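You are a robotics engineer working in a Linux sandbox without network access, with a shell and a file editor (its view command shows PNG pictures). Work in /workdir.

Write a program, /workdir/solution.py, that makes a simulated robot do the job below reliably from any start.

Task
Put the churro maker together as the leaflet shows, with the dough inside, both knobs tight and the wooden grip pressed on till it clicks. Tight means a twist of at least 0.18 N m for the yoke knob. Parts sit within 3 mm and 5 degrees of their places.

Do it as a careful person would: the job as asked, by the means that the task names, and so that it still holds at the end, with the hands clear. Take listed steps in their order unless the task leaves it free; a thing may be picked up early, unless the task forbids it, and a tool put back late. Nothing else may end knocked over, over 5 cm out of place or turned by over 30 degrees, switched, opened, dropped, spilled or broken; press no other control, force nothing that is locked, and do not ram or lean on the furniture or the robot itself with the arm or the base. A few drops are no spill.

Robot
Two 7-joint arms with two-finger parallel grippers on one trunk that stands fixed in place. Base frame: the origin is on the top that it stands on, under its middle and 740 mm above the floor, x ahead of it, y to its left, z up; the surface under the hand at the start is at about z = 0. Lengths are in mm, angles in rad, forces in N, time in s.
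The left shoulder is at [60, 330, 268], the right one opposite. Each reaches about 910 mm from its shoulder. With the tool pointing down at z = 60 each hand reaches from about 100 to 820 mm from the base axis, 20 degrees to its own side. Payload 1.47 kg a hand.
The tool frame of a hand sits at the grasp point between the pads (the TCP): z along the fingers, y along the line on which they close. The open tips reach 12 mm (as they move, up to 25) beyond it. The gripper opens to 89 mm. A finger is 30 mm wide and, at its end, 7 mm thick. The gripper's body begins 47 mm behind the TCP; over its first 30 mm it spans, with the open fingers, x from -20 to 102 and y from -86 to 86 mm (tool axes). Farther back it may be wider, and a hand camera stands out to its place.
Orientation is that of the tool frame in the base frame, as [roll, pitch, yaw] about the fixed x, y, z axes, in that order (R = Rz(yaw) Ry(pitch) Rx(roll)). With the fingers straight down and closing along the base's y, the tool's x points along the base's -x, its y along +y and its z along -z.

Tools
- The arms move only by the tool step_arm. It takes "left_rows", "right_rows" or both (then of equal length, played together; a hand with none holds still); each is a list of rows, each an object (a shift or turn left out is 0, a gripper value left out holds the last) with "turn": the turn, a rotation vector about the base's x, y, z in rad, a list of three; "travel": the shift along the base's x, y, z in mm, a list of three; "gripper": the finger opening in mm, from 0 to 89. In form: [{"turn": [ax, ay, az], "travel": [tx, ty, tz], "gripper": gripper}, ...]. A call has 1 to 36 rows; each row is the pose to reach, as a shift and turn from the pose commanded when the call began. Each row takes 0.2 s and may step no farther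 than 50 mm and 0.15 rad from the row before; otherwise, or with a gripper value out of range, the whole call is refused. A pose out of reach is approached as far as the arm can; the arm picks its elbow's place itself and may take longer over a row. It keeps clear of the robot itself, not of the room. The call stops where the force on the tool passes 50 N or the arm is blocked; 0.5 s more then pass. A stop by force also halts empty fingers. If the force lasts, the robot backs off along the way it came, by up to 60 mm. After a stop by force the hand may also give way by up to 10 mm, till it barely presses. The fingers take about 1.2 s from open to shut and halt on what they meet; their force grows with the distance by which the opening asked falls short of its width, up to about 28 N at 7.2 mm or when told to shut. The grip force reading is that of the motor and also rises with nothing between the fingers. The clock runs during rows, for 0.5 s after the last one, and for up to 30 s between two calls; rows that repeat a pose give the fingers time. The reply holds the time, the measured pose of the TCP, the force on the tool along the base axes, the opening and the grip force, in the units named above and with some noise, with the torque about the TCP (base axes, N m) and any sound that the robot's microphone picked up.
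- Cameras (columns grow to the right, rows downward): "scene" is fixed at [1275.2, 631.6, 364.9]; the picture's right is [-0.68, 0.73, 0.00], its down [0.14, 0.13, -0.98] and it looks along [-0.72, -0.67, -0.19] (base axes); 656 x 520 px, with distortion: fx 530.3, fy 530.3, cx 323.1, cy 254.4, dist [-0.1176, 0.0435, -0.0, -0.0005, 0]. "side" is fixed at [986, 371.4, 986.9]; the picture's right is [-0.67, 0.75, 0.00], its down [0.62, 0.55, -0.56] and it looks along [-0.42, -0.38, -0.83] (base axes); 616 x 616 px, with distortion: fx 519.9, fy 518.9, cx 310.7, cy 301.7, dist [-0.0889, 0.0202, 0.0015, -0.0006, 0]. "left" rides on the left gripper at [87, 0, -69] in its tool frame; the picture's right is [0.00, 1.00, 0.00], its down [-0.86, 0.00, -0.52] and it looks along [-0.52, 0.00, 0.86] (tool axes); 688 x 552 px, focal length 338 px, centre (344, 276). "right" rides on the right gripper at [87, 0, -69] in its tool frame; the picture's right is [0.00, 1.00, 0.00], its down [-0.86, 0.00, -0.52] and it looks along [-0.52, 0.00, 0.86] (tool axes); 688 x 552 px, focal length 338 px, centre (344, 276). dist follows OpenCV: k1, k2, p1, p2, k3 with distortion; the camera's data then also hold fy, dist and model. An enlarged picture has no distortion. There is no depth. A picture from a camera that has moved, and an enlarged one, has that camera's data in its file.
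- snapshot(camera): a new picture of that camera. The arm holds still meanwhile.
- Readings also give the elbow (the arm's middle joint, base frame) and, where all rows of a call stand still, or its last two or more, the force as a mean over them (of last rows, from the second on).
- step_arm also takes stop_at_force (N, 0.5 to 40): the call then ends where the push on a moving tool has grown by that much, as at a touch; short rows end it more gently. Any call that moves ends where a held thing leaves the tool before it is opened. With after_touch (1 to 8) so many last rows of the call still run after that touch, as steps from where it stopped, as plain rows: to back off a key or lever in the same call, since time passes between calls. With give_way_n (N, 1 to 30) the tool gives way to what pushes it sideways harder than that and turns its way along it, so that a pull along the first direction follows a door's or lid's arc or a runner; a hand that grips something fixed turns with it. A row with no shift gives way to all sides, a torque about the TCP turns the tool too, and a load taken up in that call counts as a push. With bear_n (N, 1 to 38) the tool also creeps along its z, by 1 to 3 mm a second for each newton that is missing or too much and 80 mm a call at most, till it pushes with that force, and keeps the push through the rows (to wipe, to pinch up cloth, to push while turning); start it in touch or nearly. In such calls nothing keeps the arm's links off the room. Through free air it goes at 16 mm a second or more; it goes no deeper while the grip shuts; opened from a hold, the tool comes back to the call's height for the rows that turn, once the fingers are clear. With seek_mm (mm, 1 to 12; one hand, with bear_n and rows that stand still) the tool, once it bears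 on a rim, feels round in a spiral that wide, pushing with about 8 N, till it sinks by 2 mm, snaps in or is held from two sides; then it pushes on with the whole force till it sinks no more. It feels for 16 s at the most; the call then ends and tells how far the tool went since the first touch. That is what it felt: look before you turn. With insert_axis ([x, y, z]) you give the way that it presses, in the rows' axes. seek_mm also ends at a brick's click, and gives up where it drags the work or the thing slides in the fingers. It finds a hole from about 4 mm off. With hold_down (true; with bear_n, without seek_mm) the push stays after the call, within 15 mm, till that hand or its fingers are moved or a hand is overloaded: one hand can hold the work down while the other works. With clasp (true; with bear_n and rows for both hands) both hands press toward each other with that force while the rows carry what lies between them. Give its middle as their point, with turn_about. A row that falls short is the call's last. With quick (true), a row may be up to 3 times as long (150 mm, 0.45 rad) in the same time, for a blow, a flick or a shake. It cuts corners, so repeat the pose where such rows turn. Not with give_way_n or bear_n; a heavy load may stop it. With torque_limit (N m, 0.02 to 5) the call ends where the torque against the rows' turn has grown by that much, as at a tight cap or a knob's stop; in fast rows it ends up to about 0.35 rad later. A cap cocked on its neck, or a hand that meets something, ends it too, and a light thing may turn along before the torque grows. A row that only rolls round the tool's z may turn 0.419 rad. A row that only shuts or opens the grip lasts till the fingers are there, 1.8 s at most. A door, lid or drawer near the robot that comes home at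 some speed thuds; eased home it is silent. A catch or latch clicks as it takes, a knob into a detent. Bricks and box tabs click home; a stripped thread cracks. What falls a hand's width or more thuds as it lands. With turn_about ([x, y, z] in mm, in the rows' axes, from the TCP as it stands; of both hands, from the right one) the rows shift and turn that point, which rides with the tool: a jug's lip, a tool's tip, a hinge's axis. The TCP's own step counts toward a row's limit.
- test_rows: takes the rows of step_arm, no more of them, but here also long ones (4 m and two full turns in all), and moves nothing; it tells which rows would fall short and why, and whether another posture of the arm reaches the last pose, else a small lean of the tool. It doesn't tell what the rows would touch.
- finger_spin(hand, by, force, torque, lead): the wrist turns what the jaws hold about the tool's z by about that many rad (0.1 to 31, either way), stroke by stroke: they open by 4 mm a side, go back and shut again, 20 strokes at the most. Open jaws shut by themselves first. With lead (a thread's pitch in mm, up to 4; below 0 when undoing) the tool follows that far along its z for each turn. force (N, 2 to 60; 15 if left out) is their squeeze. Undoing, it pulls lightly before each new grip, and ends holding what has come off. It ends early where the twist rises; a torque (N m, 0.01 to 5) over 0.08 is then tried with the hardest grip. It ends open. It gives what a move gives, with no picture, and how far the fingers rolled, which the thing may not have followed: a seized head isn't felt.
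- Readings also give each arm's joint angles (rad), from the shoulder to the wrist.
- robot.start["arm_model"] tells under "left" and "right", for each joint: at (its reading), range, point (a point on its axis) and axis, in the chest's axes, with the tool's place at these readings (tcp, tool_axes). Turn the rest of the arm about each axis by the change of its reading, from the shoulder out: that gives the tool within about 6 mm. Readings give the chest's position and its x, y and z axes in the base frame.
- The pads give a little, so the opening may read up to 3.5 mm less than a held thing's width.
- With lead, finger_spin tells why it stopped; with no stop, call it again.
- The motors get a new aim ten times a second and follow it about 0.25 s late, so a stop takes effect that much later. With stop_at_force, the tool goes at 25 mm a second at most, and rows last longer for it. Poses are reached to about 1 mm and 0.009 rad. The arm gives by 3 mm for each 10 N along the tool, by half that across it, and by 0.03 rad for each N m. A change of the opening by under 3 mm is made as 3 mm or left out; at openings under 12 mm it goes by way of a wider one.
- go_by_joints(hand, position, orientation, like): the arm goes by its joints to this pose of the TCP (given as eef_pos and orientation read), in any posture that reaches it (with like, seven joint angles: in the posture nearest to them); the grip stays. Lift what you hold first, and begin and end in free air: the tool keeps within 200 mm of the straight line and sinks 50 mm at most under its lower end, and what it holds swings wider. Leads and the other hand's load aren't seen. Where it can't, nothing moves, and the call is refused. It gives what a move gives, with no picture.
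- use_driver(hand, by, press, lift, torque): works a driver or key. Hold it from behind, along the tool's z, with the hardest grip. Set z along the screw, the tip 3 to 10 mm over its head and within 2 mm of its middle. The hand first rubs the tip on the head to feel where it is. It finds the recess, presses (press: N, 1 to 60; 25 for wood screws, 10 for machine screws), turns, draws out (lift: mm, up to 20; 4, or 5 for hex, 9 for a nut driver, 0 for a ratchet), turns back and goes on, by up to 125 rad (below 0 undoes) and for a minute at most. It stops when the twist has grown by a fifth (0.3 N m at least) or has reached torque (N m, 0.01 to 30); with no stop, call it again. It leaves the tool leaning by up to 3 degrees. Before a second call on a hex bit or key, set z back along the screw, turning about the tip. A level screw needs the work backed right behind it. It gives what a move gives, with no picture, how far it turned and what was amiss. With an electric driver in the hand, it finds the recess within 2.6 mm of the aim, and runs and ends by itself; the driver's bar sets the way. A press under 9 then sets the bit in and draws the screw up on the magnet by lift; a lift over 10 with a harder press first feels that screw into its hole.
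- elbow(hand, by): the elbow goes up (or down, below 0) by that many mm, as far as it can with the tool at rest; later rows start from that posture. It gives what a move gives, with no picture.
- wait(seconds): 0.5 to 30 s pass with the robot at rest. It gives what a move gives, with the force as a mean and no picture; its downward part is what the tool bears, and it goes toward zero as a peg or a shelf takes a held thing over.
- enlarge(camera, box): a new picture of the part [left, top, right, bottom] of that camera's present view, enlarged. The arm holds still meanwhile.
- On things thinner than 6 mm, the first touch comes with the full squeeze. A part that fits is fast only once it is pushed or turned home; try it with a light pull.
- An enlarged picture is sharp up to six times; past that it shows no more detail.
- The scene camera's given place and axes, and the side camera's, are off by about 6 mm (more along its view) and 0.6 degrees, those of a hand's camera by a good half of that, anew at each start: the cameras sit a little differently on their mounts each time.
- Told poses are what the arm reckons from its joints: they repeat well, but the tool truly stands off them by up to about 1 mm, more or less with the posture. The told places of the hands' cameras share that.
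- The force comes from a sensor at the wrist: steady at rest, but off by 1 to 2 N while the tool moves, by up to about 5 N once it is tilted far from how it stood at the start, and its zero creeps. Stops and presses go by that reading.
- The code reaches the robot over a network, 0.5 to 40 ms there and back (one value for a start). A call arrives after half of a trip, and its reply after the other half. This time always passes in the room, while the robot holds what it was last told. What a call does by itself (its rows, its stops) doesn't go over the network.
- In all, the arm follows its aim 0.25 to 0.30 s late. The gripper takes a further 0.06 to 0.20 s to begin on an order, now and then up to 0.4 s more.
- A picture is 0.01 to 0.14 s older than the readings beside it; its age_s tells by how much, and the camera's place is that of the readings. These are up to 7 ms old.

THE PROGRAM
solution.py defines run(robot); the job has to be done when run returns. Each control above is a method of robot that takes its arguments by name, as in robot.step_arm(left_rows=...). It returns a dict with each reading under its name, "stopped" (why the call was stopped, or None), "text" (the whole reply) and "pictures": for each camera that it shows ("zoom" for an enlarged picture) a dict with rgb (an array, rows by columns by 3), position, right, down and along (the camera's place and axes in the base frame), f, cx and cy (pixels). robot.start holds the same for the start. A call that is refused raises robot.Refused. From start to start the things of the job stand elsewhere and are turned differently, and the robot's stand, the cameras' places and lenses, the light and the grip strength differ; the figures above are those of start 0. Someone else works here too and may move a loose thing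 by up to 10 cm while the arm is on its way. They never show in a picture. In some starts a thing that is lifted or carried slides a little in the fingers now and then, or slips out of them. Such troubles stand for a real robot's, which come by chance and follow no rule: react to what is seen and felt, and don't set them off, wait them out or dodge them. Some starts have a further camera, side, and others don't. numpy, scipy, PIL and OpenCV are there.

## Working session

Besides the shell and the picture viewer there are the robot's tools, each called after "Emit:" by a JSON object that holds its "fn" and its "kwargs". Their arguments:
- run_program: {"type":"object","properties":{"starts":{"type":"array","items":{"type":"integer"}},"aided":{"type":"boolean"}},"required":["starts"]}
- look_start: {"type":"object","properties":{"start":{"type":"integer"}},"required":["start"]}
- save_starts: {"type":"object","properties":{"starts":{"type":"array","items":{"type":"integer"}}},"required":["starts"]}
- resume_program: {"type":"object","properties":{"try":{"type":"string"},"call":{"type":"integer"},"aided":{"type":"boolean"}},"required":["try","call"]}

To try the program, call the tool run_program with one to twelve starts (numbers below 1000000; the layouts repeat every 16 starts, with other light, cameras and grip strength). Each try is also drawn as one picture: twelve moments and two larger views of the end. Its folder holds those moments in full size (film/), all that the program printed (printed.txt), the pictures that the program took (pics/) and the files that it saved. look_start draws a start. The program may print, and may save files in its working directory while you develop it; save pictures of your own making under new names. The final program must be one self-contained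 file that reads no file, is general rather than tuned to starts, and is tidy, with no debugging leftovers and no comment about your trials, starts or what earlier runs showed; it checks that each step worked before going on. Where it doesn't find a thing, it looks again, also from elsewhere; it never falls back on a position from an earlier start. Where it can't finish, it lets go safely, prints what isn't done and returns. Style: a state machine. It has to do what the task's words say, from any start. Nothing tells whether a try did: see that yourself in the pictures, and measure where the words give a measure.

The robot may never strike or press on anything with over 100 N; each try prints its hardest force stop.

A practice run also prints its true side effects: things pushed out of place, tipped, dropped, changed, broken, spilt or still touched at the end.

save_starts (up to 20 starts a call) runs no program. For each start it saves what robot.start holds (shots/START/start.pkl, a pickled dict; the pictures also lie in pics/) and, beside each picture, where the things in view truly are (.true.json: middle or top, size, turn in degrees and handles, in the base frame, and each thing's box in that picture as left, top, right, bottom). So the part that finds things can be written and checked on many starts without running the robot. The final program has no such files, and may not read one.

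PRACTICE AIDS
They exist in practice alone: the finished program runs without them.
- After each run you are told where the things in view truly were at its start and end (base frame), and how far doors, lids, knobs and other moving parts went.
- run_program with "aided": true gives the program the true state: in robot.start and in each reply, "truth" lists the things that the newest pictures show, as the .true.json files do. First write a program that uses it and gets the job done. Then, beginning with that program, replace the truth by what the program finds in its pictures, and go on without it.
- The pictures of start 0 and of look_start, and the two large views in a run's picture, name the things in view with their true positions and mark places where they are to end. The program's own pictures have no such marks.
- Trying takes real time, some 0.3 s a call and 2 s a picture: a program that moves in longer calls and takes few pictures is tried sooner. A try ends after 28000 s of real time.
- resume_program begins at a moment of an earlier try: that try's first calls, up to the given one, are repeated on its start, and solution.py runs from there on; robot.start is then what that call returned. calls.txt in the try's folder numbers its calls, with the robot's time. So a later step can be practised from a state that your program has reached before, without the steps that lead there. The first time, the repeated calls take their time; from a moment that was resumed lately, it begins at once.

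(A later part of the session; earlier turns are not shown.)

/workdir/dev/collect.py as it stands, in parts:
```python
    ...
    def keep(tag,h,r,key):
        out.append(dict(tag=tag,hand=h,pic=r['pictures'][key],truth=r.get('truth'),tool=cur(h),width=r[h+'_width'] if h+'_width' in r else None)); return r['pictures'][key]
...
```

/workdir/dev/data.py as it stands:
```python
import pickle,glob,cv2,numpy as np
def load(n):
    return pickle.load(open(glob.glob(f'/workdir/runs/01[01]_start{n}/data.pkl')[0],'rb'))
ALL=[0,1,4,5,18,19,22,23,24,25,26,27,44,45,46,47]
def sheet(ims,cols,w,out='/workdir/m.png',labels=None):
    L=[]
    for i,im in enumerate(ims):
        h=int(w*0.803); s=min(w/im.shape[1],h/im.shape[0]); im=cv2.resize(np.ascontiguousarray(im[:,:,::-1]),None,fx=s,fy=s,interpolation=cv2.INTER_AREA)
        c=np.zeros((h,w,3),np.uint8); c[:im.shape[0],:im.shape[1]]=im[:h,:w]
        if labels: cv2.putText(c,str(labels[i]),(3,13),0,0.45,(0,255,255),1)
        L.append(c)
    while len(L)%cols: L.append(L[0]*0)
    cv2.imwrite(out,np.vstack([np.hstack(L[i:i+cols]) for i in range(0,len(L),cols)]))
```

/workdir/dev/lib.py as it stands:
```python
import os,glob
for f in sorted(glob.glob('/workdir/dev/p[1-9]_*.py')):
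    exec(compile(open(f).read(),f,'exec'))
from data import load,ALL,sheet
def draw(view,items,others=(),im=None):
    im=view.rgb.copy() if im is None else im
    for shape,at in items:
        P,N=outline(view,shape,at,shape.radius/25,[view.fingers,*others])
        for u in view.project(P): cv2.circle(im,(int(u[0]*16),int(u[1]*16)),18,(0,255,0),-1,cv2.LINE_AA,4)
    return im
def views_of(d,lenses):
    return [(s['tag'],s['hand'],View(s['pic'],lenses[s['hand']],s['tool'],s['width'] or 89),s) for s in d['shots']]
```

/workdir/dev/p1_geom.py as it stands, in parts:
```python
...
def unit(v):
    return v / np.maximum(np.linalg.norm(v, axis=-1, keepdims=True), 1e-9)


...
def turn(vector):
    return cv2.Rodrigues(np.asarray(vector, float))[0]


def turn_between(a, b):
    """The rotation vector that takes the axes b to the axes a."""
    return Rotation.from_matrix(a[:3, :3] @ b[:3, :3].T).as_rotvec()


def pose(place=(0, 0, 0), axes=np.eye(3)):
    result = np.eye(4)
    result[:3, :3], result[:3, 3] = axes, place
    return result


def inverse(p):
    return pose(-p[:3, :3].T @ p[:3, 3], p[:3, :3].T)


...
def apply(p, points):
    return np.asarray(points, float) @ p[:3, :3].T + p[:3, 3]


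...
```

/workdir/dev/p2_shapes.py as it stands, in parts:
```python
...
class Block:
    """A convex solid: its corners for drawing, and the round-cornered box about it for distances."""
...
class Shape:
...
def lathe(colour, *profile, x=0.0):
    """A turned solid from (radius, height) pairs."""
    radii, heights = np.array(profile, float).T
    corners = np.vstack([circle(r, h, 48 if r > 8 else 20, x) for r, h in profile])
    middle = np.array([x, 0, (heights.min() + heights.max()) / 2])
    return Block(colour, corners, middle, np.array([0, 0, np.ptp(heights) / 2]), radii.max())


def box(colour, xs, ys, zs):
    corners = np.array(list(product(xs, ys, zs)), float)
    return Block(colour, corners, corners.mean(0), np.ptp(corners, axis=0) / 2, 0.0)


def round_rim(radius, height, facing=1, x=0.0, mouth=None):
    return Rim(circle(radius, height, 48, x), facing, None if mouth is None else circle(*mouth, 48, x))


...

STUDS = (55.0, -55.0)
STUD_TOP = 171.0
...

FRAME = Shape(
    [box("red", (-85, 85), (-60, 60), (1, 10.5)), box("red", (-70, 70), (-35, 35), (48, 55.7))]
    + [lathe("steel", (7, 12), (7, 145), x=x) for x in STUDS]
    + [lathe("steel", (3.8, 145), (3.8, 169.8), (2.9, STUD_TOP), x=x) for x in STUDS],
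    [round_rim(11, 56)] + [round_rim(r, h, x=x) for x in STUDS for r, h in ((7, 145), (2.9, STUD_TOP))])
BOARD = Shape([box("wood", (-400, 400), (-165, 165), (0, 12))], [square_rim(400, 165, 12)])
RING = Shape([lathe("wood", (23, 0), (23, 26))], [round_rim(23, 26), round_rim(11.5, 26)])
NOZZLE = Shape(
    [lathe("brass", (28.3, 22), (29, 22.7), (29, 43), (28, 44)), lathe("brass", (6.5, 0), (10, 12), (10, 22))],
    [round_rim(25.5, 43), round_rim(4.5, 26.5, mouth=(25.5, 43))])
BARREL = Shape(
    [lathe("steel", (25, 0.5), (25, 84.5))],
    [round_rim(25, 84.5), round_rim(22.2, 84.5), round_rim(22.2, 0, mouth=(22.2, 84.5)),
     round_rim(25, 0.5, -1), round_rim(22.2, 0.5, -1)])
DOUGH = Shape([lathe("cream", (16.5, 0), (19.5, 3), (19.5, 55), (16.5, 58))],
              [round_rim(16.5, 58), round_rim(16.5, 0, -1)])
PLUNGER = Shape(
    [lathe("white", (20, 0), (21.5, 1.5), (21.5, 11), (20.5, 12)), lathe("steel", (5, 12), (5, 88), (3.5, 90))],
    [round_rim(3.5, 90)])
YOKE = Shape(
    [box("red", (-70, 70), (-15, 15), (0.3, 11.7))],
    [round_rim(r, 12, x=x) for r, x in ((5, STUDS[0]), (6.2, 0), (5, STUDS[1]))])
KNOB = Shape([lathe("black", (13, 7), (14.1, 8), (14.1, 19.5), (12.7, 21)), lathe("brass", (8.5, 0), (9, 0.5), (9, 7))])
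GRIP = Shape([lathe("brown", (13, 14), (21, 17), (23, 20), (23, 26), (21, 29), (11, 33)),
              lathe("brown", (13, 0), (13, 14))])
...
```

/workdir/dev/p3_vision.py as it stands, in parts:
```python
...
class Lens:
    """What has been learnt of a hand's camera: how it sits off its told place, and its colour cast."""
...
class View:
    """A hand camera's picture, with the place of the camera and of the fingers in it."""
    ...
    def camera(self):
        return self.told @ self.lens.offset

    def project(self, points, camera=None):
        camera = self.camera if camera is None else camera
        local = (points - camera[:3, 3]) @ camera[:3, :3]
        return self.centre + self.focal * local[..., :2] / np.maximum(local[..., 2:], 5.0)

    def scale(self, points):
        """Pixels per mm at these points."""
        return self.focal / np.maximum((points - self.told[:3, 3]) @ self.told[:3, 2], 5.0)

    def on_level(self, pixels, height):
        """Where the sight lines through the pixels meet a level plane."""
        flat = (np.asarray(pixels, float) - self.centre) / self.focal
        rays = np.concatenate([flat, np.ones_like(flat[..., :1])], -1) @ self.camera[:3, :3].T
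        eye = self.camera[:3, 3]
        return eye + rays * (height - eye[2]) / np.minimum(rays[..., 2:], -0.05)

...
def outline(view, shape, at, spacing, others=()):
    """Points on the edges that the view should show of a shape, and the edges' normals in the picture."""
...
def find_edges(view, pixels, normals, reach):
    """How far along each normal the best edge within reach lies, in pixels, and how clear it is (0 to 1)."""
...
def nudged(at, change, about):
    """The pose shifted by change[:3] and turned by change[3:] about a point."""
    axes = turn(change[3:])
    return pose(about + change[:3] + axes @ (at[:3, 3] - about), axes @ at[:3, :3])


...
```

View /workdir/m.png

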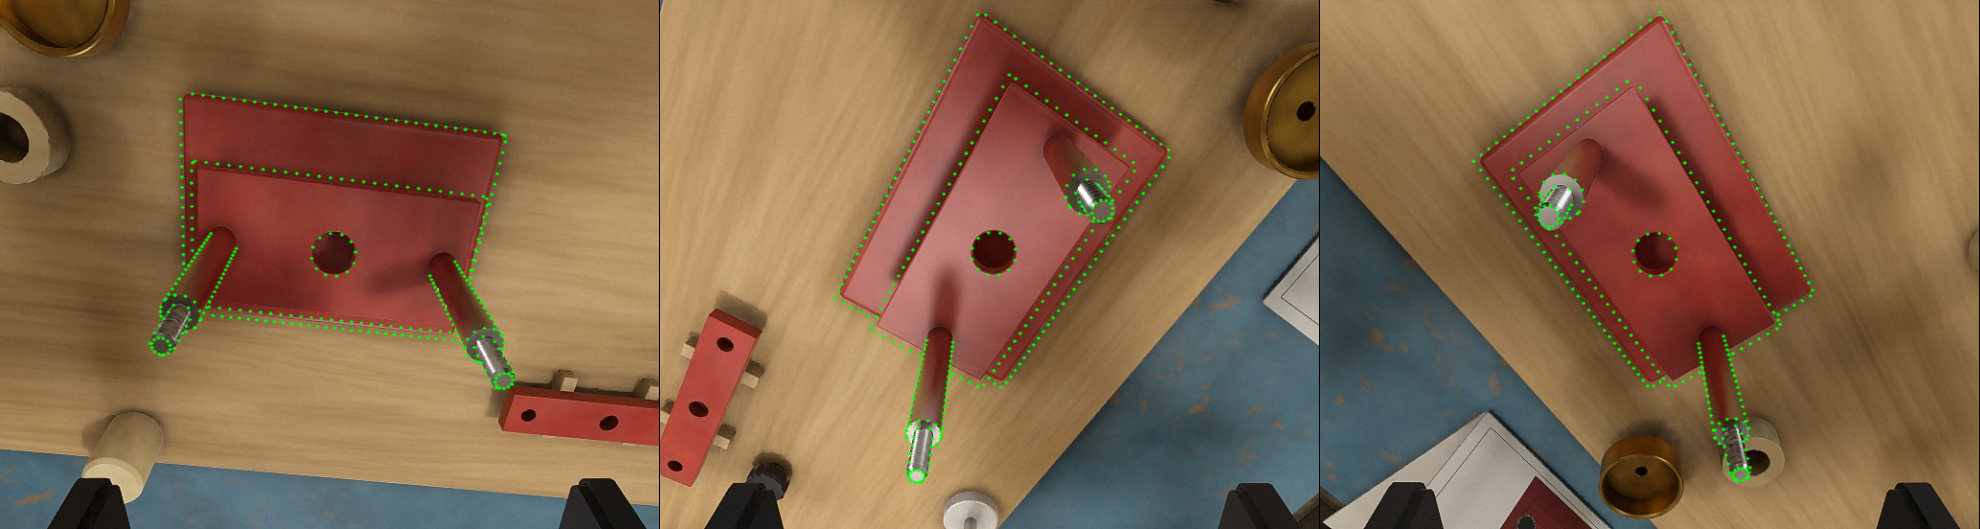

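```bash
cd /workdir/dev; cat > t_dim.py <<'E'
from lib import *
import time
np.set_printoptions(precision=2,suppress=True,linewidth=150)
def make(p):
    return Shape([box("red",(-p['bx'],p['bx']),(-p['by'],p['by']),(p['b0'],p['b1'])),box("red",(-p['sx'],p['sx']),(-p['sy'],p['sy']),(p['s0'],p['s1']))]
    + [lathe("steel", (p['rr'], 12), (p['rr'], p['rh']), x=x) for x in STUDS]
    + [lathe("steel", (p['sr'], p['rh']), (p['sr'], p['sh']), (p['tr'], STUD_TOP), x=x) for x in STUDS],
    [round_rim(p['hr'], p['hh'])] + [round_rim(r, h, x=x) for x in STUDS for r, h in ((p['rr'], p['rh']), (p['tr'], STUD_TOP))])
p=dict(bx=84,by=59,b0=1,b1=9,sx=67,sy=32,s0=48,s1=56,rr=7,rh=145,sr=3.8,sh=169.8,tr=2.9,hr=11,hh=56)
D=[]
for n in ALL[:10]:
    d=load(n); L={'left':Lens(),'right':Lens()}
    F=np.array([t['centre'] for t in d['truth'] if 'frame' in t['name']][0])
    for h in L:
        vs=[View(s['pic'],L[h],s['tool'],89) for s in d['shots'] if s['hand']==h and s['tag'].startswith('cal')]
        for v in vs: v.log=None
        D.append([vs,pose([F[0],F[1],12]),F])
def score(S,sig):
    tot=[]
    for vs,at,F in D:
        for v in vs:
            P,N=outline(v,S,at,5,[v.fingers]); sc=v.scale(P)
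            o,c=find_edges(v,v.project(P),N,max(1.6,2.5*sig*np.median(sc)))
            tot.append(c*np.exp(-0.5*(o/sc/sig)**2))
    return np.mean(np.concatenate(tot))
for it,(sig,step) in enumerate(((1,1),(0.7,0.5),(0.5,0.5),(0.4,0.25),(0.4,0.25))):
    S=make(p); E=[]
    for e in D:
        e[0][0].lens.offset=np.eye(4)
        e[1],q=fit(S,pose([e[2][0],e[2][1],12]),e[0],LEVEL,(9,9,6,4,2.5,1.5,1,0.7),calibrate=True)
        E.append([*(e[1][:2,3]-e[2][:2]),q,*e[0][0].lens.offset[:3,3],*np.degrees(turn_between(e[0][0].lens.offset,np.eye(4)))])
    print('mean',np.mean(E,0),'sd',np.std(E,0))
    best=score(S,sig)
    for k in p:
        for s in (1,-1):
            while True:
                q=dict(p); q[k]+=s*step*(0.5 if k in('rr','sr','tr','hr') else 1); b=score(make(q),sig)
                if b>best: best,p=b,q
                else: break
    print(it,best,p,flush=True)
E
timeout 570 python t_dim.py
```

```text
mean [ 0.12  0.48  0.59 -0.28  0.12  2.49  0.19  0.03  0.03] sd [0.6  0.65 0.1  1.84 1.51 4.14 0.22 0.15 0.1 ]
0 0.823118876971737 {'bx': 84, 'by': 59, 'b0': 1, 'b1': 9, 'sx': 67, 'sy': 32, 's0': 43, 's1': 56, 'rr': 6.5, 'rh': 145, 'sr': 3.8, 'sh': 169.8, 'tr': 2.9, 'hr': 10.5, 'hh': 56}
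mean [ 0.12  0.5   0.63 -0.39  0.37  2.61  0.25  0.05  0.04] sd [0.65 0.67 0.1  1.87 1.5  4.2  0.24 0.15 0.1 ]
1 0.7850592047794485 {'bx': 84, 'by': 59, 'b0': 1, 'b1': 9, 'sx': 66.5, 'sy': 32, 's0': 44.5, 's1': 56, 'rr': 6.75, 'rh': 145.5, 'sr': 3.8, 'sh': 169.8, 'tr': 3.15, 'hr': 10.75, 'hh': 56}
mean [ 0.12  0.47  0.65 -0.34  0.47  2.49  0.25  0.04  0.04] sd [0.64 0.64 0.11 1.87 1.5  4.13 0.25 0.14 0.09]
2 0.7232045439984257 {'bx': 84, 'by': 59, 'b0': 3.5, 'b1': 9, 'sx': 66.5, 'sy': 32, 's0': 44.0, 's1': 56, 'rr': 6.75, 'rh': 145.5, 'sr': 3.8, 'sh': 169.8, 'tr': 3.15, 'hr': 10.75, 'hh': 56}
mean [ 0.11  0.48  0.65 -0.36  0.45  2.52  0.25  0.05  0.04] sd [0.65 0.63 0.1  1.86 1.47 4.15 0.24 0.14 0.09]
3 0.6763075201178194 {'bx': 83.75, 'by': 59, 'b0': 3.75, 'b1': 9.25, 'sx': 66.5, 'sy': 32, 's0': 44.0, 's1': 56, 'rr': 6.75, 'rh': 145.5, 'sr': 3.8, 'sh': 170.05, 'tr': 3.025, 'hr': 10.75, 'hh': 56.25}
mean [ 0.11  0.49  0.66 -0.32  0.23  2.62  0.2   0.04  0.03] sd [0.68 0.65 0.1  1.85 1.51 4.22 0.25 0.14 0.1 ]
4 0.6891071263643948 {'bx': 83.75, 'by': 59, 'b0': 6.0, 'b1': 9.25, 'sx': 66.75, 'sy': 32, 's0': 44.5, 's1': 55.75, 'rr': 6.75, 'rh': 145.5, 'sr': 3.8, 'sh': 169.55, 'tr': 3.025, 'hr': 10.625, 'hh': 56.5}
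```

```bash
cd /workdir/dev; python -c "
from lib import *
ims=[]
for n in (0,19,23):
    d=load(n)
    for s in d['shots']:
        if s['tag'] in('cal0','cal1') and s['hand']=='right': ims.append(s['pic']['rgb'])
a=ims[0]; b=ims[1]
up=lambda im,x,y: cv2.resize(im[y:y+110,x:x+137],None,fx=5,fy=5,interpolation=cv2.INTER_CUBIC)
sheet([up(a,170,85),up(a,420,125),up(a,140,280),up(b,280,0),up(b,170,260),up(b,220,410)],3,660)
"; ls ../runs/00[3-9]*/pics | head -80
```

```text
../runs/003_start0/pics:
000_left.json
000_left.png
000_right.json
000_right.png
000_scene.json
000_scene.png
000_side.json
000_side.png
007_right.json
007_right.png
008_zoom.json
008_zoom.png
013_right.json
013_right.png
014_zoom.json
014_zoom.png
019_right.json
019_right.png
020_zoom.json
020_zoom.png
025_right.json
025_right.png
026_zoom.json
026_zoom.png
031_right.json
031_right.png
032_zoom.json
032_zoom.png
037_right.json
037_right.png
038_zoom.json
038_zoom.png

../runs/004_start0/pics:
000_left.json
000_left.png
000_right.json
000_right.png
000_scene.json
000_scene.png
000_side.json
000_side.png
010_left.json
010_left.png
011_zoom.json
011_zoom.png
012_zoom.json
012_zoom.png
013_zoom.json
013_zoom.png
014_zoom.json
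014_zoom.png
019_left.json
019_left.png
020_zoom.json
020_zoom.png
021_zoom.json
021_zoom.png
022_zoom.json
022_zoom.png
023_zoom.json
023_zoom.png
028_left.json
028_left.png
029_zoom.json
029_zoom.png
030_zoom.json
030_zoom.png
031_zoom.json
031_zoom.png

../runs/005_start0/pics:
000_left.json
000_left.png
000_right.json
000_right.png
000_scene.json
000_scene.png
000_side.json
```

View /workdir/m.png

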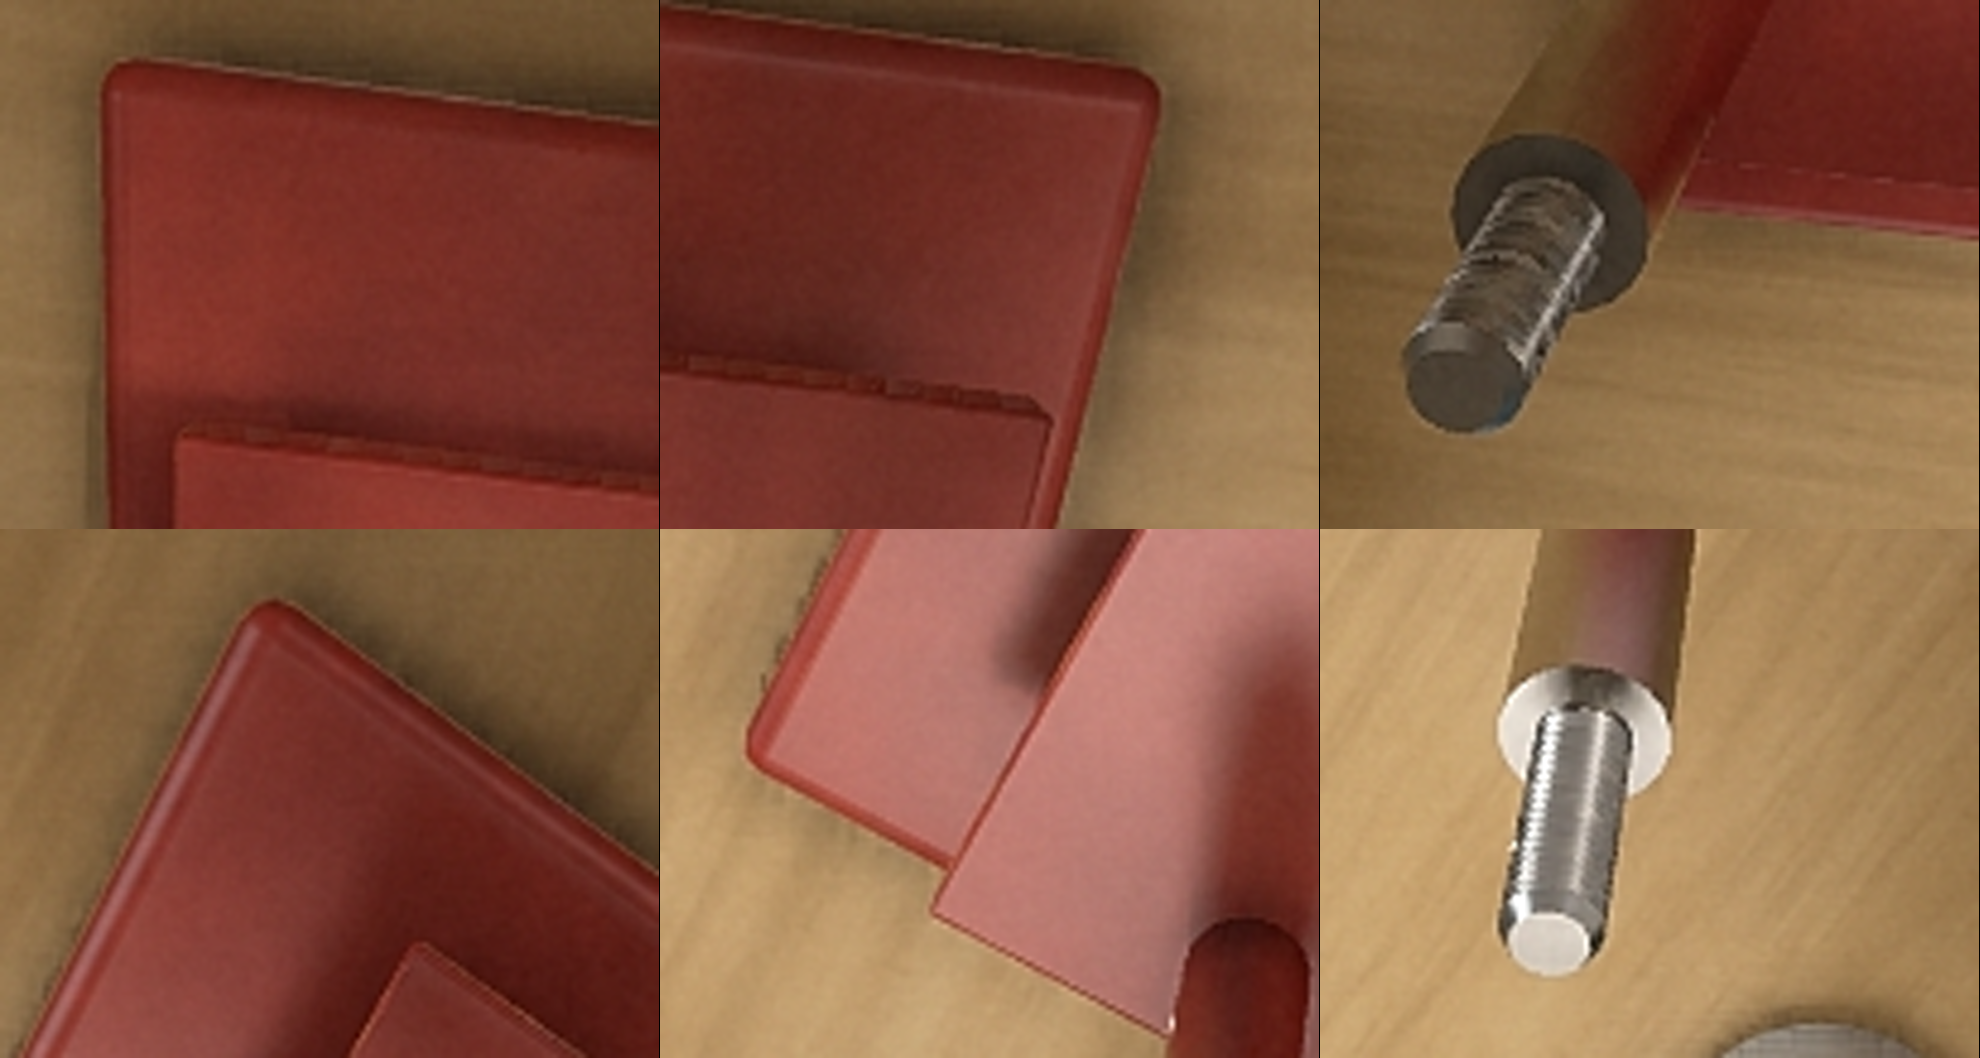

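```bash
cd /workdir/dev; python - <<'E'
s=open('p2_shapes.py').read()
s=s.replace('''def box(colour, xs, ys, zs):
    corners = np.array(list(product(xs, ys, zs)), float)
    return Block(colour, corners, corners.mean(0), np.ptp(corners, axis=0) / 2, 0.0)
''','''def box(colour, xs, ys, zs, fillet=0.0):
    corners = np.array(list(product(xs, ys, zs)), float)
    middle, half = corners.mean(0), np.ptp(corners, axis=0) / 2
    if fillet:
        ball = unit(np.array(list(product((0, 1, 2), repeat=3))[1:], float)) - 1
        corners = (corners[:, None] + np.sign(corners - middle)[:, None] * fillet * ball).reshape(-1, 3)
    return Block(colour, corners, middle, half, 0.0)
''')
open('p2_shapes.py','w').write(s)
s=open('t_dim.py').read()
s=s.replace("(p['b0'],p['b1']))","(0,p['b1']),p['bf'])").replace("bx=84,by=59,b0=1,b1=9,sx=67,sy=32,s0=48,s1=56,rr=7,","bx=85,by=60,bf=4,b1=10,sx=67,sy=32,s0=44,s1=56,rr=7,")
s=s.replace("((1,1),(0.7,0.5),(0.5,0.5),(0.4,0.25),(0.4,0.25))","((0.7,0.5),(0.5,0.5),(0.4,0.25),(0.3,0.2))").replace('ALL[:10]','ALL')
open('t_dim.py','w').write(s)
E
timeout 570 python t_dim.py
```

```text
mean [ 0.1   0.45  0.54 -0.25  0.76  2.23  0.25  0.04  0.03] sd [0.58 0.53 0.08 1.77 1.68 3.88 0.22 0.18 0.12]
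0 0.7576502188684394 {'bx': 84.0, 'by': 59.5, 'bf': 3.0, 'b1': 10.5, 'sx': 67, 'sy': 32, 's0': 43.5, 's1': 55.5, 'rr': 6.75, 'rh': 145.5, 'sr': 3.8, 'sh': 169.8, 'tr': 3.15, 'hr': 10.75, 'hh': 56}
mean [ 0.05  0.47  0.65 -0.34  1.    2.45  0.28  0.05  0.03] sd [0.56 0.6  0.09 1.82 1.79 3.91 0.2  0.15 0.1 ]
1 0.7270482429199632 {'bx': 84.0, 'by': 59.5, 'bf': 3.5, 'b1': 11.0, 'sx': 67, 'sy': 32, 's0': 44.0, 's1': 55.5, 'rr': 6.75, 'rh': 145.5, 'sr': 3.8, 'sh': 169.8, 'tr': 3.15, 'hr': 10.75, 'hh': 56}
mean [ 0.04  0.47  0.65 -0.34  0.99  2.43  0.27  0.05  0.03] sd [0.56 0.6  0.09 1.82 1.78 3.92 0.2  0.15 0.1 ]
2 0.680202047571568 {'bx': 84.0, 'by': 59.25, 'bf': 3.0, 'b1': 11.0, 'sx': 67, 'sy': 32, 's0': 44.5, 's1': 55.25, 'rr': 6.75, 'rh': 145.75, 'sr': 3.8, 'sh': 170.05, 'tr': 3.025, 'hr': 10.625, 'hh': 56.25}
mean [ 0.03  0.48  0.67 -0.38  0.91  2.68  0.26  0.06  0.05] sd [0.58 0.6  0.1  1.79 1.78 3.95 0.2  0.14 0.09]
3 0.6115234227884281 {'bx': 84.0, 'by': 59.25, 'bf': 3.2, 'b1': 11.2, 'sx': 67, 'sy': 32, 's0': 44.5, 's1': 55.25, 'rr': 6.75, 'rh': 145.55, 'sr': 3.8, 'sh': 169.45000000000005, 'tr': 3.025, 'hr': 10.625, 'hh': 56.25}
```

```bash
cd /workdir/dev; cat > dims.py <<'E'
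from lib import *
from scipy.spatial import cKDTree
np.set_printoptions(precision=2,suppress=True,linewidth=170)
def joint(make,p,free,D,freedom,calibrate,reaches,spacing,prior=3.0,verbose=True):
    """D: list of [views, at, at0]; Gauss-Newton on dims + per-set pose (+ camera)"""
    p=dict(p); p0=dict(p); K=len(free)
    fr=np.concatenate([freedom,[2,2,4,.006,.006,.006] if calibrate else []])
    for reach in reaches:
        S=make(p); SS=[make({**p,k:p[k]+0.004}) for k in free]
        H=np.eye(K)/prior**2; g=-H@np.array([p[k]-p0[k] for k in free]); keep=[]; Q=[];RS=[]
        for e in D:
            vs,at,at0=e[:3]; about=apply(at,S.middle); A=[];M=[];W=[];C=[]
            for v in vs:
                oth=[v.fingers]+(e[3] if len(e)>3 else [])
                P,N=outline(v,S,at,spacing,oth)
                if len(P)<8: continue
                sc=v.scale(P); U=v.project(P); win=max(1.6,reach*np.median(sc))
                o,c=find_edges(v,U,N,win)
                loc=apply(inverse(v.camera),P); push=np.column_stack([N,-np.sum(N*loc[:,:2],1)/loc[:,2]]); way=push@v.camera[:3,:3].T
                cols=[]
                for S2 in SS:
                    P2,_=outline(v,S2,at,spacing); dd,i=cKDTree(P2).query(P)
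                    cols.append(np.clip(np.sum((P2[i]-P)*way,1)/0.004,-1.5,1.5))
                A.append(np.hstack([np.array(cols).T.reshape(len(P),K),way,np.cross(P-about,way)]+([-push,-np.cross(loc,push)] if calibrate else [])))
                m=o/sc; w=win/sc; M.append(m); W.append(c*np.minimum(sc/3,1)/(1+(m/(0.35*w))**2)**2/(0.6*w)**2); C.append(c*(abs(m)<.6*w))
            if not A: keep.append(None); continue
            A,M,W=map(np.concatenate,(A,M,W)); Q.append(np.mean(np.concatenate(C))); RS.append(np.sqrt(np.average(M**2,weights=W)))
            off=vs[0].lens.offset
            moved=np.concatenate([about-apply(at0,S.middle),turn_between(at,at0)]+([off[:3,3],turn_between(off,np.eye(4))] if calibrate else []))
            HH=A.T@(W[:,None]*A); gg=A.T@(W*M); HH[K:,K:]+=np.diag(fr**-2.); gg[K:]-=moved/fr**2
            Bi=np.linalg.inv(HH[K:,K:]); H+=HH[:K,:K]-HH[:K,K:]@Bi@HH[K:,:K]; g+=gg[:K]-HH[:K,K:]@Bi@gg[K:]
            keep.append((Bi,HH[K:,:K],gg[K:],about))
        dp=np.linalg.solve(H,g) if K else np.zeros(0)
        for k,x in zip(free,dp): p[k]+=x
        for e,kk in zip(D,keep):
            if kk is None: continue
            ch=kk[0]@(kk[2]-kk[1]@dp); e[1]=nudged(e[1],ch[:6],kk[3])
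            if calibrate: l=e[0][0].lens; l.offset=l.offset@pose(ch[6:9],turn(ch[9:]))
        if verbose: print(reach,'q %.2f rms %.2f'%(np.mean(Q),np.mean(RS)),' '.join('%s=%.2f'%(k,p[k]) for k in free),flush=True)
    return p
E
cat > t_dim.py <<'E'
from dims import *
def make(p):
    return Shape([box("red",(-p['bx'],p['bx']),(-p['by'],p['by']),(0,p['b1']),p['bf']),box("red",(-p['sx'],p['sx']),(-p['sy'],p['sy']),(p['s0'],p['s1']))]
    + [lathe("steel", (p['rr'], 12), (p['rr'], p['rh']), x=x) for x in (p['x'],-p['x'])]
    + [lathe("steel", (p['sr'], p['rh']), (p['sr'], p['sh']), (p['tr'], p['th']), x=x) for x in (p['x'],-p['x'])],
    [round_rim(p['hr'], p['s1'])] + [round_rim(r, h, x=x) for x in (p['x'],-p['x']) for r, h in ((p['rr'], p['rh']), (p['tr'], p['th']))])
p=dict(bx=84.5,by=59.5,bf=3.5,b1=11,sx=67,sy=32,s0=44,s1=56,rr=7,rh=145,sr=3.8,sh=169.8,tr=2.9,hr=11,th=171,x=55)
D=[]
for n in ALL:
    d=load(n); L={'left':Lens(),'right':Lens()}
    F=np.array([t['centre'] for t in d['truth'] if 'frame' in t['name']][0])
    for h in L:
        vs=[View(s['pic'],L[h],s['tool'],89) for s in d['shots'] if s['hand']==h and s['tag'].startswith('cal')]
        for v in vs: v.log=None
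        at0=pose([F[0],F[1],12])
        at,q=fit(make(p),at0,vs,LEVEL,(9,9,6,4,2.5,1.5,1,0.7),calibrate=True)
        D.append([vs,at,at0])
p=joint(make,p,list(p),D,np.array([.7,.7,.6,.003,.003,.003]),True,(1.5,1.2,1,1,.9,.9,.9,.9),5)
E=[[*(e[1][:3,3]-e[2][:3,3]),*np.degrees(turn_between(e[1],e[2])),*e[0][0].lens.offset[:3,3],*np.degrees(turn_between(e[0][0].lens.offset,np.eye(4)))] for e in D]
print(np.array(E)); print('mean',np.mean(E,0),'\nsd',np.std(E,0))
E
timeout 570 python t_dim.py
```

```text
1.5 q 0.82 rms 0.23 bx=84.39 by=59.48 bf=4.37 b1=12.23 sx=67.23 sy=32.17 s0=44.04 s1=55.63 rr=6.94 rh=144.80 sr=3.86 sh=169.34 tr=2.97 hr=10.86 th=170.76 x=55.45
1.2 q 0.83 rms 0.18 bx=84.73 by=59.75 bf=4.47 b1=12.10 sx=67.69 sy=32.41 s0=43.82 s1=55.10 rr=6.95 rh=144.71 sr=3.92 sh=169.20 tr=3.01 hr=10.87 th=170.79 x=55.94
1 q 0.81 rms 0.16 bx=84.93 by=59.91 bf=4.44 b1=11.85 sx=67.96 sy=32.55 s0=43.61 s1=54.71 rr=6.95 rh=144.59 sr=3.95 sh=169.02 tr=3.02 hr=10.89 th=170.76 x=56.20
1 q 0.82 rms 0.15 bx=84.98 by=59.96 bf=4.40 b1=11.79 sx=68.08 sy=32.61 s0=43.61 s1=54.52 rr=6.95 rh=144.54 sr=3.96 sh=168.90 tr=3.03 hr=10.89 th=170.73 x=56.32
0.9 q 0.80 rms 0.14 bx=84.99 by=59.97 bf=4.37 b1=11.75 sx=68.14 sy=32.65 s0=43.62 s1=54.40 rr=6.94 rh=144.47 sr=3.97 sh=168.76 tr=3.03 hr=10.89 th=170.67 x=56.37
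0.9 q 0.80 rms 0.14 bx=85.00 by=59.98 bf=4.34 b1=11.73 sx=68.18 sy=32.67 s0=43.67 s1=54.32 rr=6.93 rh=144.45 sr=3.97 sh=168.68 tr=3.03 hr=10.89 th=170.66 x=56.40
0.9 q 0.80 rms 0.14 bx=84.91 by=59.93 bf=4.31 b1=11.54 sx=68.15 sy=32.66 s0=43.53 s1=54.05 rr=6.92 rh=144.13 sr=3.97 sh=168.31 tr=3.03 hr=10.88 th=170.31 x=56.36
0.9 q 0.80 rms 0.14 bx=84.95 by=59.95 bf=4.31 b1=11.52 sx=68.19 sy=32.70 s0=43.59 s1=54.00 rr=6.92 rh=144.15 sr=3.97 sh=168.32 tr=3.03 hr=10.89 th=170.35 x=56.39
[[  0.15   0.02   0.01  -0.    -0.09   0.    -0.66  -1.86  -4.33  -0.1   -0.18  -0.05]
 [  1.02   0.84  -0.11   0.07  -0.05  -0.03  -2.64   1.36  -2.28   0.07   0.13  -0.02]
 [ -0.29  -0.28  -0.    -0.06   0.03  -0.02  -1.65  -2.31  -5.86  -0.17   0.17   0.07]
 [ -0.23   0.31   0.08   0.05   0.05   0.04   1.76  -2.1   -0.86   0.03   0.29   0.28]
 [  0.36   0.91  -0.03   0.08  -0.01   0.01  -2.16  -1.9   -6.76  -0.58   0.06   0.18]
 [  0.49   1.63  -0.08   0.17   0.03  -0.01   1.03  -0.57  -5.17  -0.1    0.2    0.1 ]
 [  0.13  -0.34  -0.13  -0.03   0.05  -0.01   1.32   2.    -1.44  -0.13   0.15   0.07]
 [  0.36   1.87  -0.04   0.06   0.03  -0.    -1.11  -0.72  -3.71  -0.29   0.02   0.06]
 [  0.52   1.34   0.13   0.11  -0.06   0.02  -2.57  -1.87   1.78  -0.19  -0.14   0.11]
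 [ -0.55   0.88   0.05   0.15   0.03   0.03  -0.33  -2.47  -3.01  -0.78  -0.17   0.09]
 [ -0.44   0.21  -0.2    0.02   0.07   0.02   2.83   0.53 -10.11  -0.19   0.12   0.02]
 [  0.9   -0.36   0.01   0.07  -0.01  -0.06  -1.73   0.12   1.24  -0.03   0.1   -0.16]
 [  0.42   0.26  -0.07   0.    -0.11  -0.03  -2.68  -0.94  -5.75  -0.01   0.19   0.1 ]
 [ -0.76   0.71   0.18   0.08   0.01  -0.     1.69  -2.69   2.31  -0.05  -0.05  -0.14]
 [  1.13   0.27   0.12   0.05  -0.09   0.06   3.26  -0.83   2.04  -0.29  -0.33  -0.12]
 [  0.72  -0.4    0.11   0.12  -0.03  -0.11   1.18  -3.01  -1.67   0.38   0.18  -0.38]
 [ -1.71   1.17   0.23   0.19   0.09  -0.01  -0.66  -2.61   5.4   -0.07   0.3    0.17]
 [ -0.52   0.68   0.22   0.1    0.01  -0.01  -3.54  -2.83   6.17   0.06  -0.01   0.16]
 [  0.57   0.53  -0.     0.06  -0.17  -0.03  -0.65   1.53   3.07  -0.21   0.04  -0.07]
 [  0.16   1.27   0.09   0.09  -0.12  -0.04  -0.58  -0.7    2.49  -0.05   0.04  -0.04]
 [ -0.82   0.81   0.21   0.06   0.22   0.01  -0.93  -2.96   2.36  -0.12   0.26   0.26]
 [ -0.06   2.23  -0.05   0.25  -0.01   0.     1.46   0.1   -1.42   0.04   0.2    0.03]
 [  0.29   0.15   0.1   -0.04  -0.03   0.02   0.2   -1.48   2.55  -0.05   0.15   0.16]
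 [ -0.06   0.52  -0.14   0.07   0.01   0.03  -1.75   2.56  -2.52  -0.22  -0.     0.19]
 [  0.04   0.78  -0.05   0.12   0.04   0.08   1.11  -1.7   -6.28  -0.1   -0.23   0.19]
 [  0.9    0.13  -0.06   0.17  -0.09   0.04   1.45   2.31   1.66  -0.15   0.1    0.12]
 [ -0.32   0.64  -0.13   0.08   0.01   0.07   1.13   2.42   0.93   0.01  -0.09   0.17]
 [ -1.11   0.32   0.07   0.08   0.17  -0.    -3.38  -1.98  -2.06  -0.19  -0.23  -0.04]
 [ -0.71   0.05  -0.13  -0.02   0.03   0.01  -2.61   1.99  -0.69  -0.15  -0.03   0.15]
 [ -0.58   0.19   0.09  -0.02   0.12   0.04   1.29   0.26   5.71   0.12   0.24   0.28]
 [ -0.02   0.52  -0.18   0.01  -0.01  -0.03   1.19   1.37  -5.96  -0.14   0.18  -0.09]
 [  0.31   0.5   -0.01  -0.01   0.01  -0.08  -3.25  -1.79  -3.22  -0.16   0.18  -0.12]]
mean [ 0.01  0.57  0.01  0.07  0.    0.   -0.37 -0.65 -1.11 -0.12  0.06  0.05] 
sd [0.64 0.62 0.12 0.07 0.08 0.04 1.88 1.77 3.95 0.2  0.16 0.14]
```

```bash
cd /workdir/dev; grep -h -i "knob" ../runs/008_start28/printed.txt ../runs/009_start28/printed.txt | tail -8 | cut -c1-260; ls ../runs/009_start28 ../runs/008_start28; sed -i "s/^p=dict(bx.*/p=dict(bx=85,by=60,bf=4.3,b1=12,sx=68,sy=32.6,s0=44,s1=55,rr=6.95,rh=145,sr=3.95,sh=169.3,tr=3,hr=10.9,th=171,x=56.3)/; s/joint(make,p,list(p),/joint(make,p,[k for k in p if k not in ('bx','by','th')],/; s/print(np.array(E)); //; s/(1.5,1.2,1,1,.9,.9,.9,.9)/(1.2,1,1,.9,.9,.9,.9,.9,.9,.9)/" t_dim.py; python t_dim.py
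```

```text
{'stopped': None, 'time': 300.1, 'fingers rolled': 15.882, 'strokes': 6, 'truth': [{'name': 'star nozzle', 'centre': [459.0, -54.0, 68.0], 'size': [58.0, 58.0, 44.0], 'yaw': -135.0, 'tilt': 0, 'foot_top_z': [46.0, 90.0]}, {'name': 'dough barrel', 'centre': [46
    TRUTH yoke knob [404.0, -55.0, 181.0] yaw -166.0 tilt 0 {}
    TRUTH yoke knob [451.0, 282.0, 13.0] yaw -86.0 tilt 54 {}
{'stopped': 'the twist at the wrist rose to the torque asked for', 'time': 344.2, 'fingers rolled': 4.608, 'strokes': 5, 'truth': [{'name': 'star nozzle', 'centre': [459.0, -54.0, 68.0], 'size': [58.0, 58.0, 44.0], 'yaw': -135.0, 'tilt': 0, 'foot_top_z': [46.0
    TRUTH yoke knob [404.0, -55.0, 180.0] yaw -56.0 tilt 0 {}
    TRUTH yoke knob [451.0, 282.0, 13.0] yaw -86.0 tilt 54 {}
    TRUTH yoke knob [404.0, -55.0, 180.0] yaw -56.0 tilt 0 {}
    TRUTH yoke knob [451.0, 282.0, 13.0] yaw -86.0 tilt 54 {}
../runs/008_start28:
calls.txt
dough_barrel_done.pkl
dough_barrel_done.png
dough_barrel_held.pkl
dough_barrel_held.png
film
film.png
pics
plunger_done.pkl
plunger_done.png
plunger_held.pkl
plunger_held.png
printed.txt
roll_of_dough_done.pkl
roll_of_dough_done.png
roll_of_dough_held.pkl
roll_of_dough_held.png
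solution.py
star_nozzle_done.pkl
star_nozzle_done.png
star_nozzle_held.pkl
star_nozzle_held.png
yoke_bar_done.pkl
yoke_bar_done.png
yoke_bar_held.pkl
yoke_bar_held.png

../runs/009_start28:
calls.txt
film
film.png
pics
plunger_grip_done.pkl
plunger_grip_done.png
plunger_grip_held.pkl
plunger_grip_held.png
printed.txt
solution.py
yoke_knob_done.pkl
yoke_knob_done.png
yoke_knob_held.pkl
yoke_knob_held.png
1.2 q 0.84 rms 0.17 bf=4.35 b1=11.99 sx=68.09 sy=32.66 s0=44.07 s1=54.80 rr=6.94 rh=144.92 sr=3.96 sh=169.20 tr=3.02 hr=10.90 x=56.36
1 q 0.82 rms 0.15 bf=4.35 b1=12.02 sx=68.15 sy=32.69 s0=44.12 s1=54.72 rr=6.93 rh=144.88 sr=3.96 sh=169.16 tr=3.02 hr=10.89 x=56.39
1 q 0.82 rms 0.15 bf=4.34 b1=12.03 sx=68.19 sy=32.71 s0=44.18 s1=54.65 rr=6.92 rh=144.85 sr=3.97 sh=169.06 tr=3.02 hr=10.89 x=56.41
0.9 q 0.80 rms 0.14 bf=4.34 b1=12.04 sx=68.22 sy=32.73 s0=44.23 s1=54.60 rr=6.92 rh=144.83 sr=3.97 sh=169.01 tr=3.03 hr=10.90 x=56.43
0.9 q 0.80 rms 0.14 bf=4.33 b1=12.05 sx=68.24 sy=32.75 s0=44.29 s1=54.56 rr=6.92 rh=144.81 sr=3.97 sh=168.98 tr=3.03 hr=10.90 x=56.44
0.9 q 0.80 rms 0.14 bf=4.31 b1=12.03 sx=68.27 sy=32.76 s0=44.34 s1=54.52 rr=6.92 rh=144.80 sr=3.97 sh=168.95 tr=3.03 hr=10.90 x=56.44
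0.9 q 0.80 rms 0.14 bf=4.32 b1=12.04 sx=68.29 sy=32.77 s0=44.41 s1=54.49 rr=6.92 rh=144.79 sr=3.97 sh=168.93 tr=3.03 hr=10.90 x=56.44
0.9 q 0.80 rms 0.14 bf=4.31 b1=12.03 sx=68.30 sy=32.79 s0=44.49 s1=54.46 rr=6.92 rh=144.79 sr=3.97 sh=168.93 tr=3.03 hr=10.90 x=56.45
0.9 q 0.80 rms 0.14 bf=4.31 b1=12.04 sx=68.31 sy=32.80 s0=44.56 s1=54.44 rr=6.91 rh=144.78 sr=3.97 sh=168.93 tr=3.03 hr=10.90 x=56.45
0.9 q 0.80 rms 0.14 bf=4.31 b1=12.04 sx=68.32 sy=32.81 s0=44.63 s1=54.41 rr=6.91 rh=144.78 sr=3.96 sh=168.94 tr=3.03 hr=10.90 x=56.45
mean [ 0.03  0.58 -0.02  0.07  0.    0.   -0.37 -0.26 -1.74 -0.11  0.06  0.06] 
sd [0.7  0.63 0.12 0.07 0.08 0.04 1.87 1.81 3.95 0.19 0.16 0.15]
```

```bash
cd /workdir/dev; python - <<'E'
s=open('p2_shapes.py').read()
a=s.index('FRAME = Shape('); b=s.index('BOARD = Shape')
s=s[:a]+'''FRAME = Shape(
    [box("red", (-85, 85), (-60, 60), (0, 12), 4.3), box("red", (-68.3, 68.3), (-32.8, 32.8), (44.6, 54.5))]
    + [lathe("steel", (6.9, 12), (6.9, 144.8), x=x) for x in STUDS]
    + [lathe("steel", (4, 145), (4, 169), (3, STUD_TOP), x=x) for x in STUDS],
    [round_rim(10.9, 54.5)] + [round_rim(r, h, x=x) for x in STUDS for r, h in ((6.9, 144.8), (3, STUD_TOP))])
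'''+s[b:]
s=s.replace('STUDS = (55.0, -55.0)','STUDS = (56.5, -56.5)')
open('p2_shapes.py','w').write(s)
E
cat >> lib.py <<'E'
def calibrated(n):
    d=load(n); L={'left':Lens(),'right':Lens()}; V=views_of(d,L); Fs={}
    F=np.array([t['centre'] for t in d['truth'] if 'frame' in t['name']][0])
    for h in L:
        Fs[h],q=fit(FRAME,pose([F[0],F[1],12]),[v for t,hh,v,s in V if hh==h and t.startswith('cal')],LEVEL,(9,9,6,4,2.5,1.5,1,1,0.8),calibrate=True)
    return d,V,Fs
E
cat > t_parts.py <<'E'
from dims import *
import sys,pickle
SH={'star nozzle':NOZZLE,'dough barrel':BARREL,'roll of dough':DOUGH,'plunger':PLUNGER,'yoke bar':YOKE,'yoke knob':KNOB,'plunger grip':GRIP}
out={k:[] for k in SH}
for n in ALL:
    d,V,Fs=calibrated(n)
    for i,(t,h,v,s) in enumerate(V):
        if t.startswith('close0'):
            name=t[7:]; c=v.on_level(np.array(v.size)/2,40)
            tr=min([x for x in d['truth'] if x['name']==name],key=lambda x:np.linalg.norm(np.array(x['centre'])-c))
            out[name].append((n,h,tr,[(x[3]['pic'],x[3]['tool']) for x in V[i:i+2]],v.lens.offset.copy(),Fs[h]))
for k in out: pickle.dump(out[k],open('/tmp/part_%s.pkl'%k.replace(' ','_'),'wb'))
E
python t_parts.py; cat > parts.py <<'E'
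from dims import *
import pickle
def part(name,upright=True):
    D=[]
    for n,h,tr,pics,off,F in pickle.load(open('/tmp/part_%s.pkl'%name.replace(' ','_'),'rb')):
        if upright and tr['tilt']>1: continue
        L=Lens(); L.offset=off; vs=[View(p,L,T,89) for p,T in pics]
        for v in vs: v.log=None
        at=pose([*tr['centre'][:2],tr['foot_top_z'][0]])
        D.append([vs,at,at,[(FRAME,F)],(n,h,tr)])
    return D
E
cat > t.py <<'E'
from parts import *
ims=[]
for name,S in {'star nozzle':NOZZLE,'dough barrel':BARREL,'roll of dough':DOUGH,'plunger':PLUNGER,'yoke bar':YOKE,'yoke knob':KNOB,'plunger grip':GRIP}.items():
    D=part(name); E=[]
    for e in D:
        at,q=fit(S,e[1],e[0],np.array([5,5,5,1e-5,1e-5,.1]),(2.5,1.5,1,.8,.6),e[3]); e[1]=at
        E.append([*(at[:3,3]-e[2][:3,3]),q])
    print(name,len(E),np.mean(E,0),np.std(E,0))
    ims.append(draw(D[1][0][1],[(S,D[1][1])]))
sheet(ims,4,500)
E
python t.py
```

```text
star nozzle 12 [ 0.08  0.29 -0.24  0.79] [0.69 0.55 0.61 0.09]
dough barrel 16 [-0.22  0.47  0.3   0.71] [0.58 0.68 0.64 0.16]
roll of dough 16 [ 0.06  0.55 -0.46  0.53] [0.58 0.51 0.65 0.04]
plunger 15 [0.09 0.57 0.27 0.61] [0.5  0.6  0.7  0.16]
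yoke bar 16 [-0.28  0.44 -1.57  0.75] [0.46 0.4  0.55 0.06]
yoke knob 30 [-0.04  0.33 -1.04  0.54] [0.48 0.59 0.9  0.08]
plunger grip 16 [-0.05  0.46 -0.99  0.87] [0.58 0.59 0.8  0.2 ]
```

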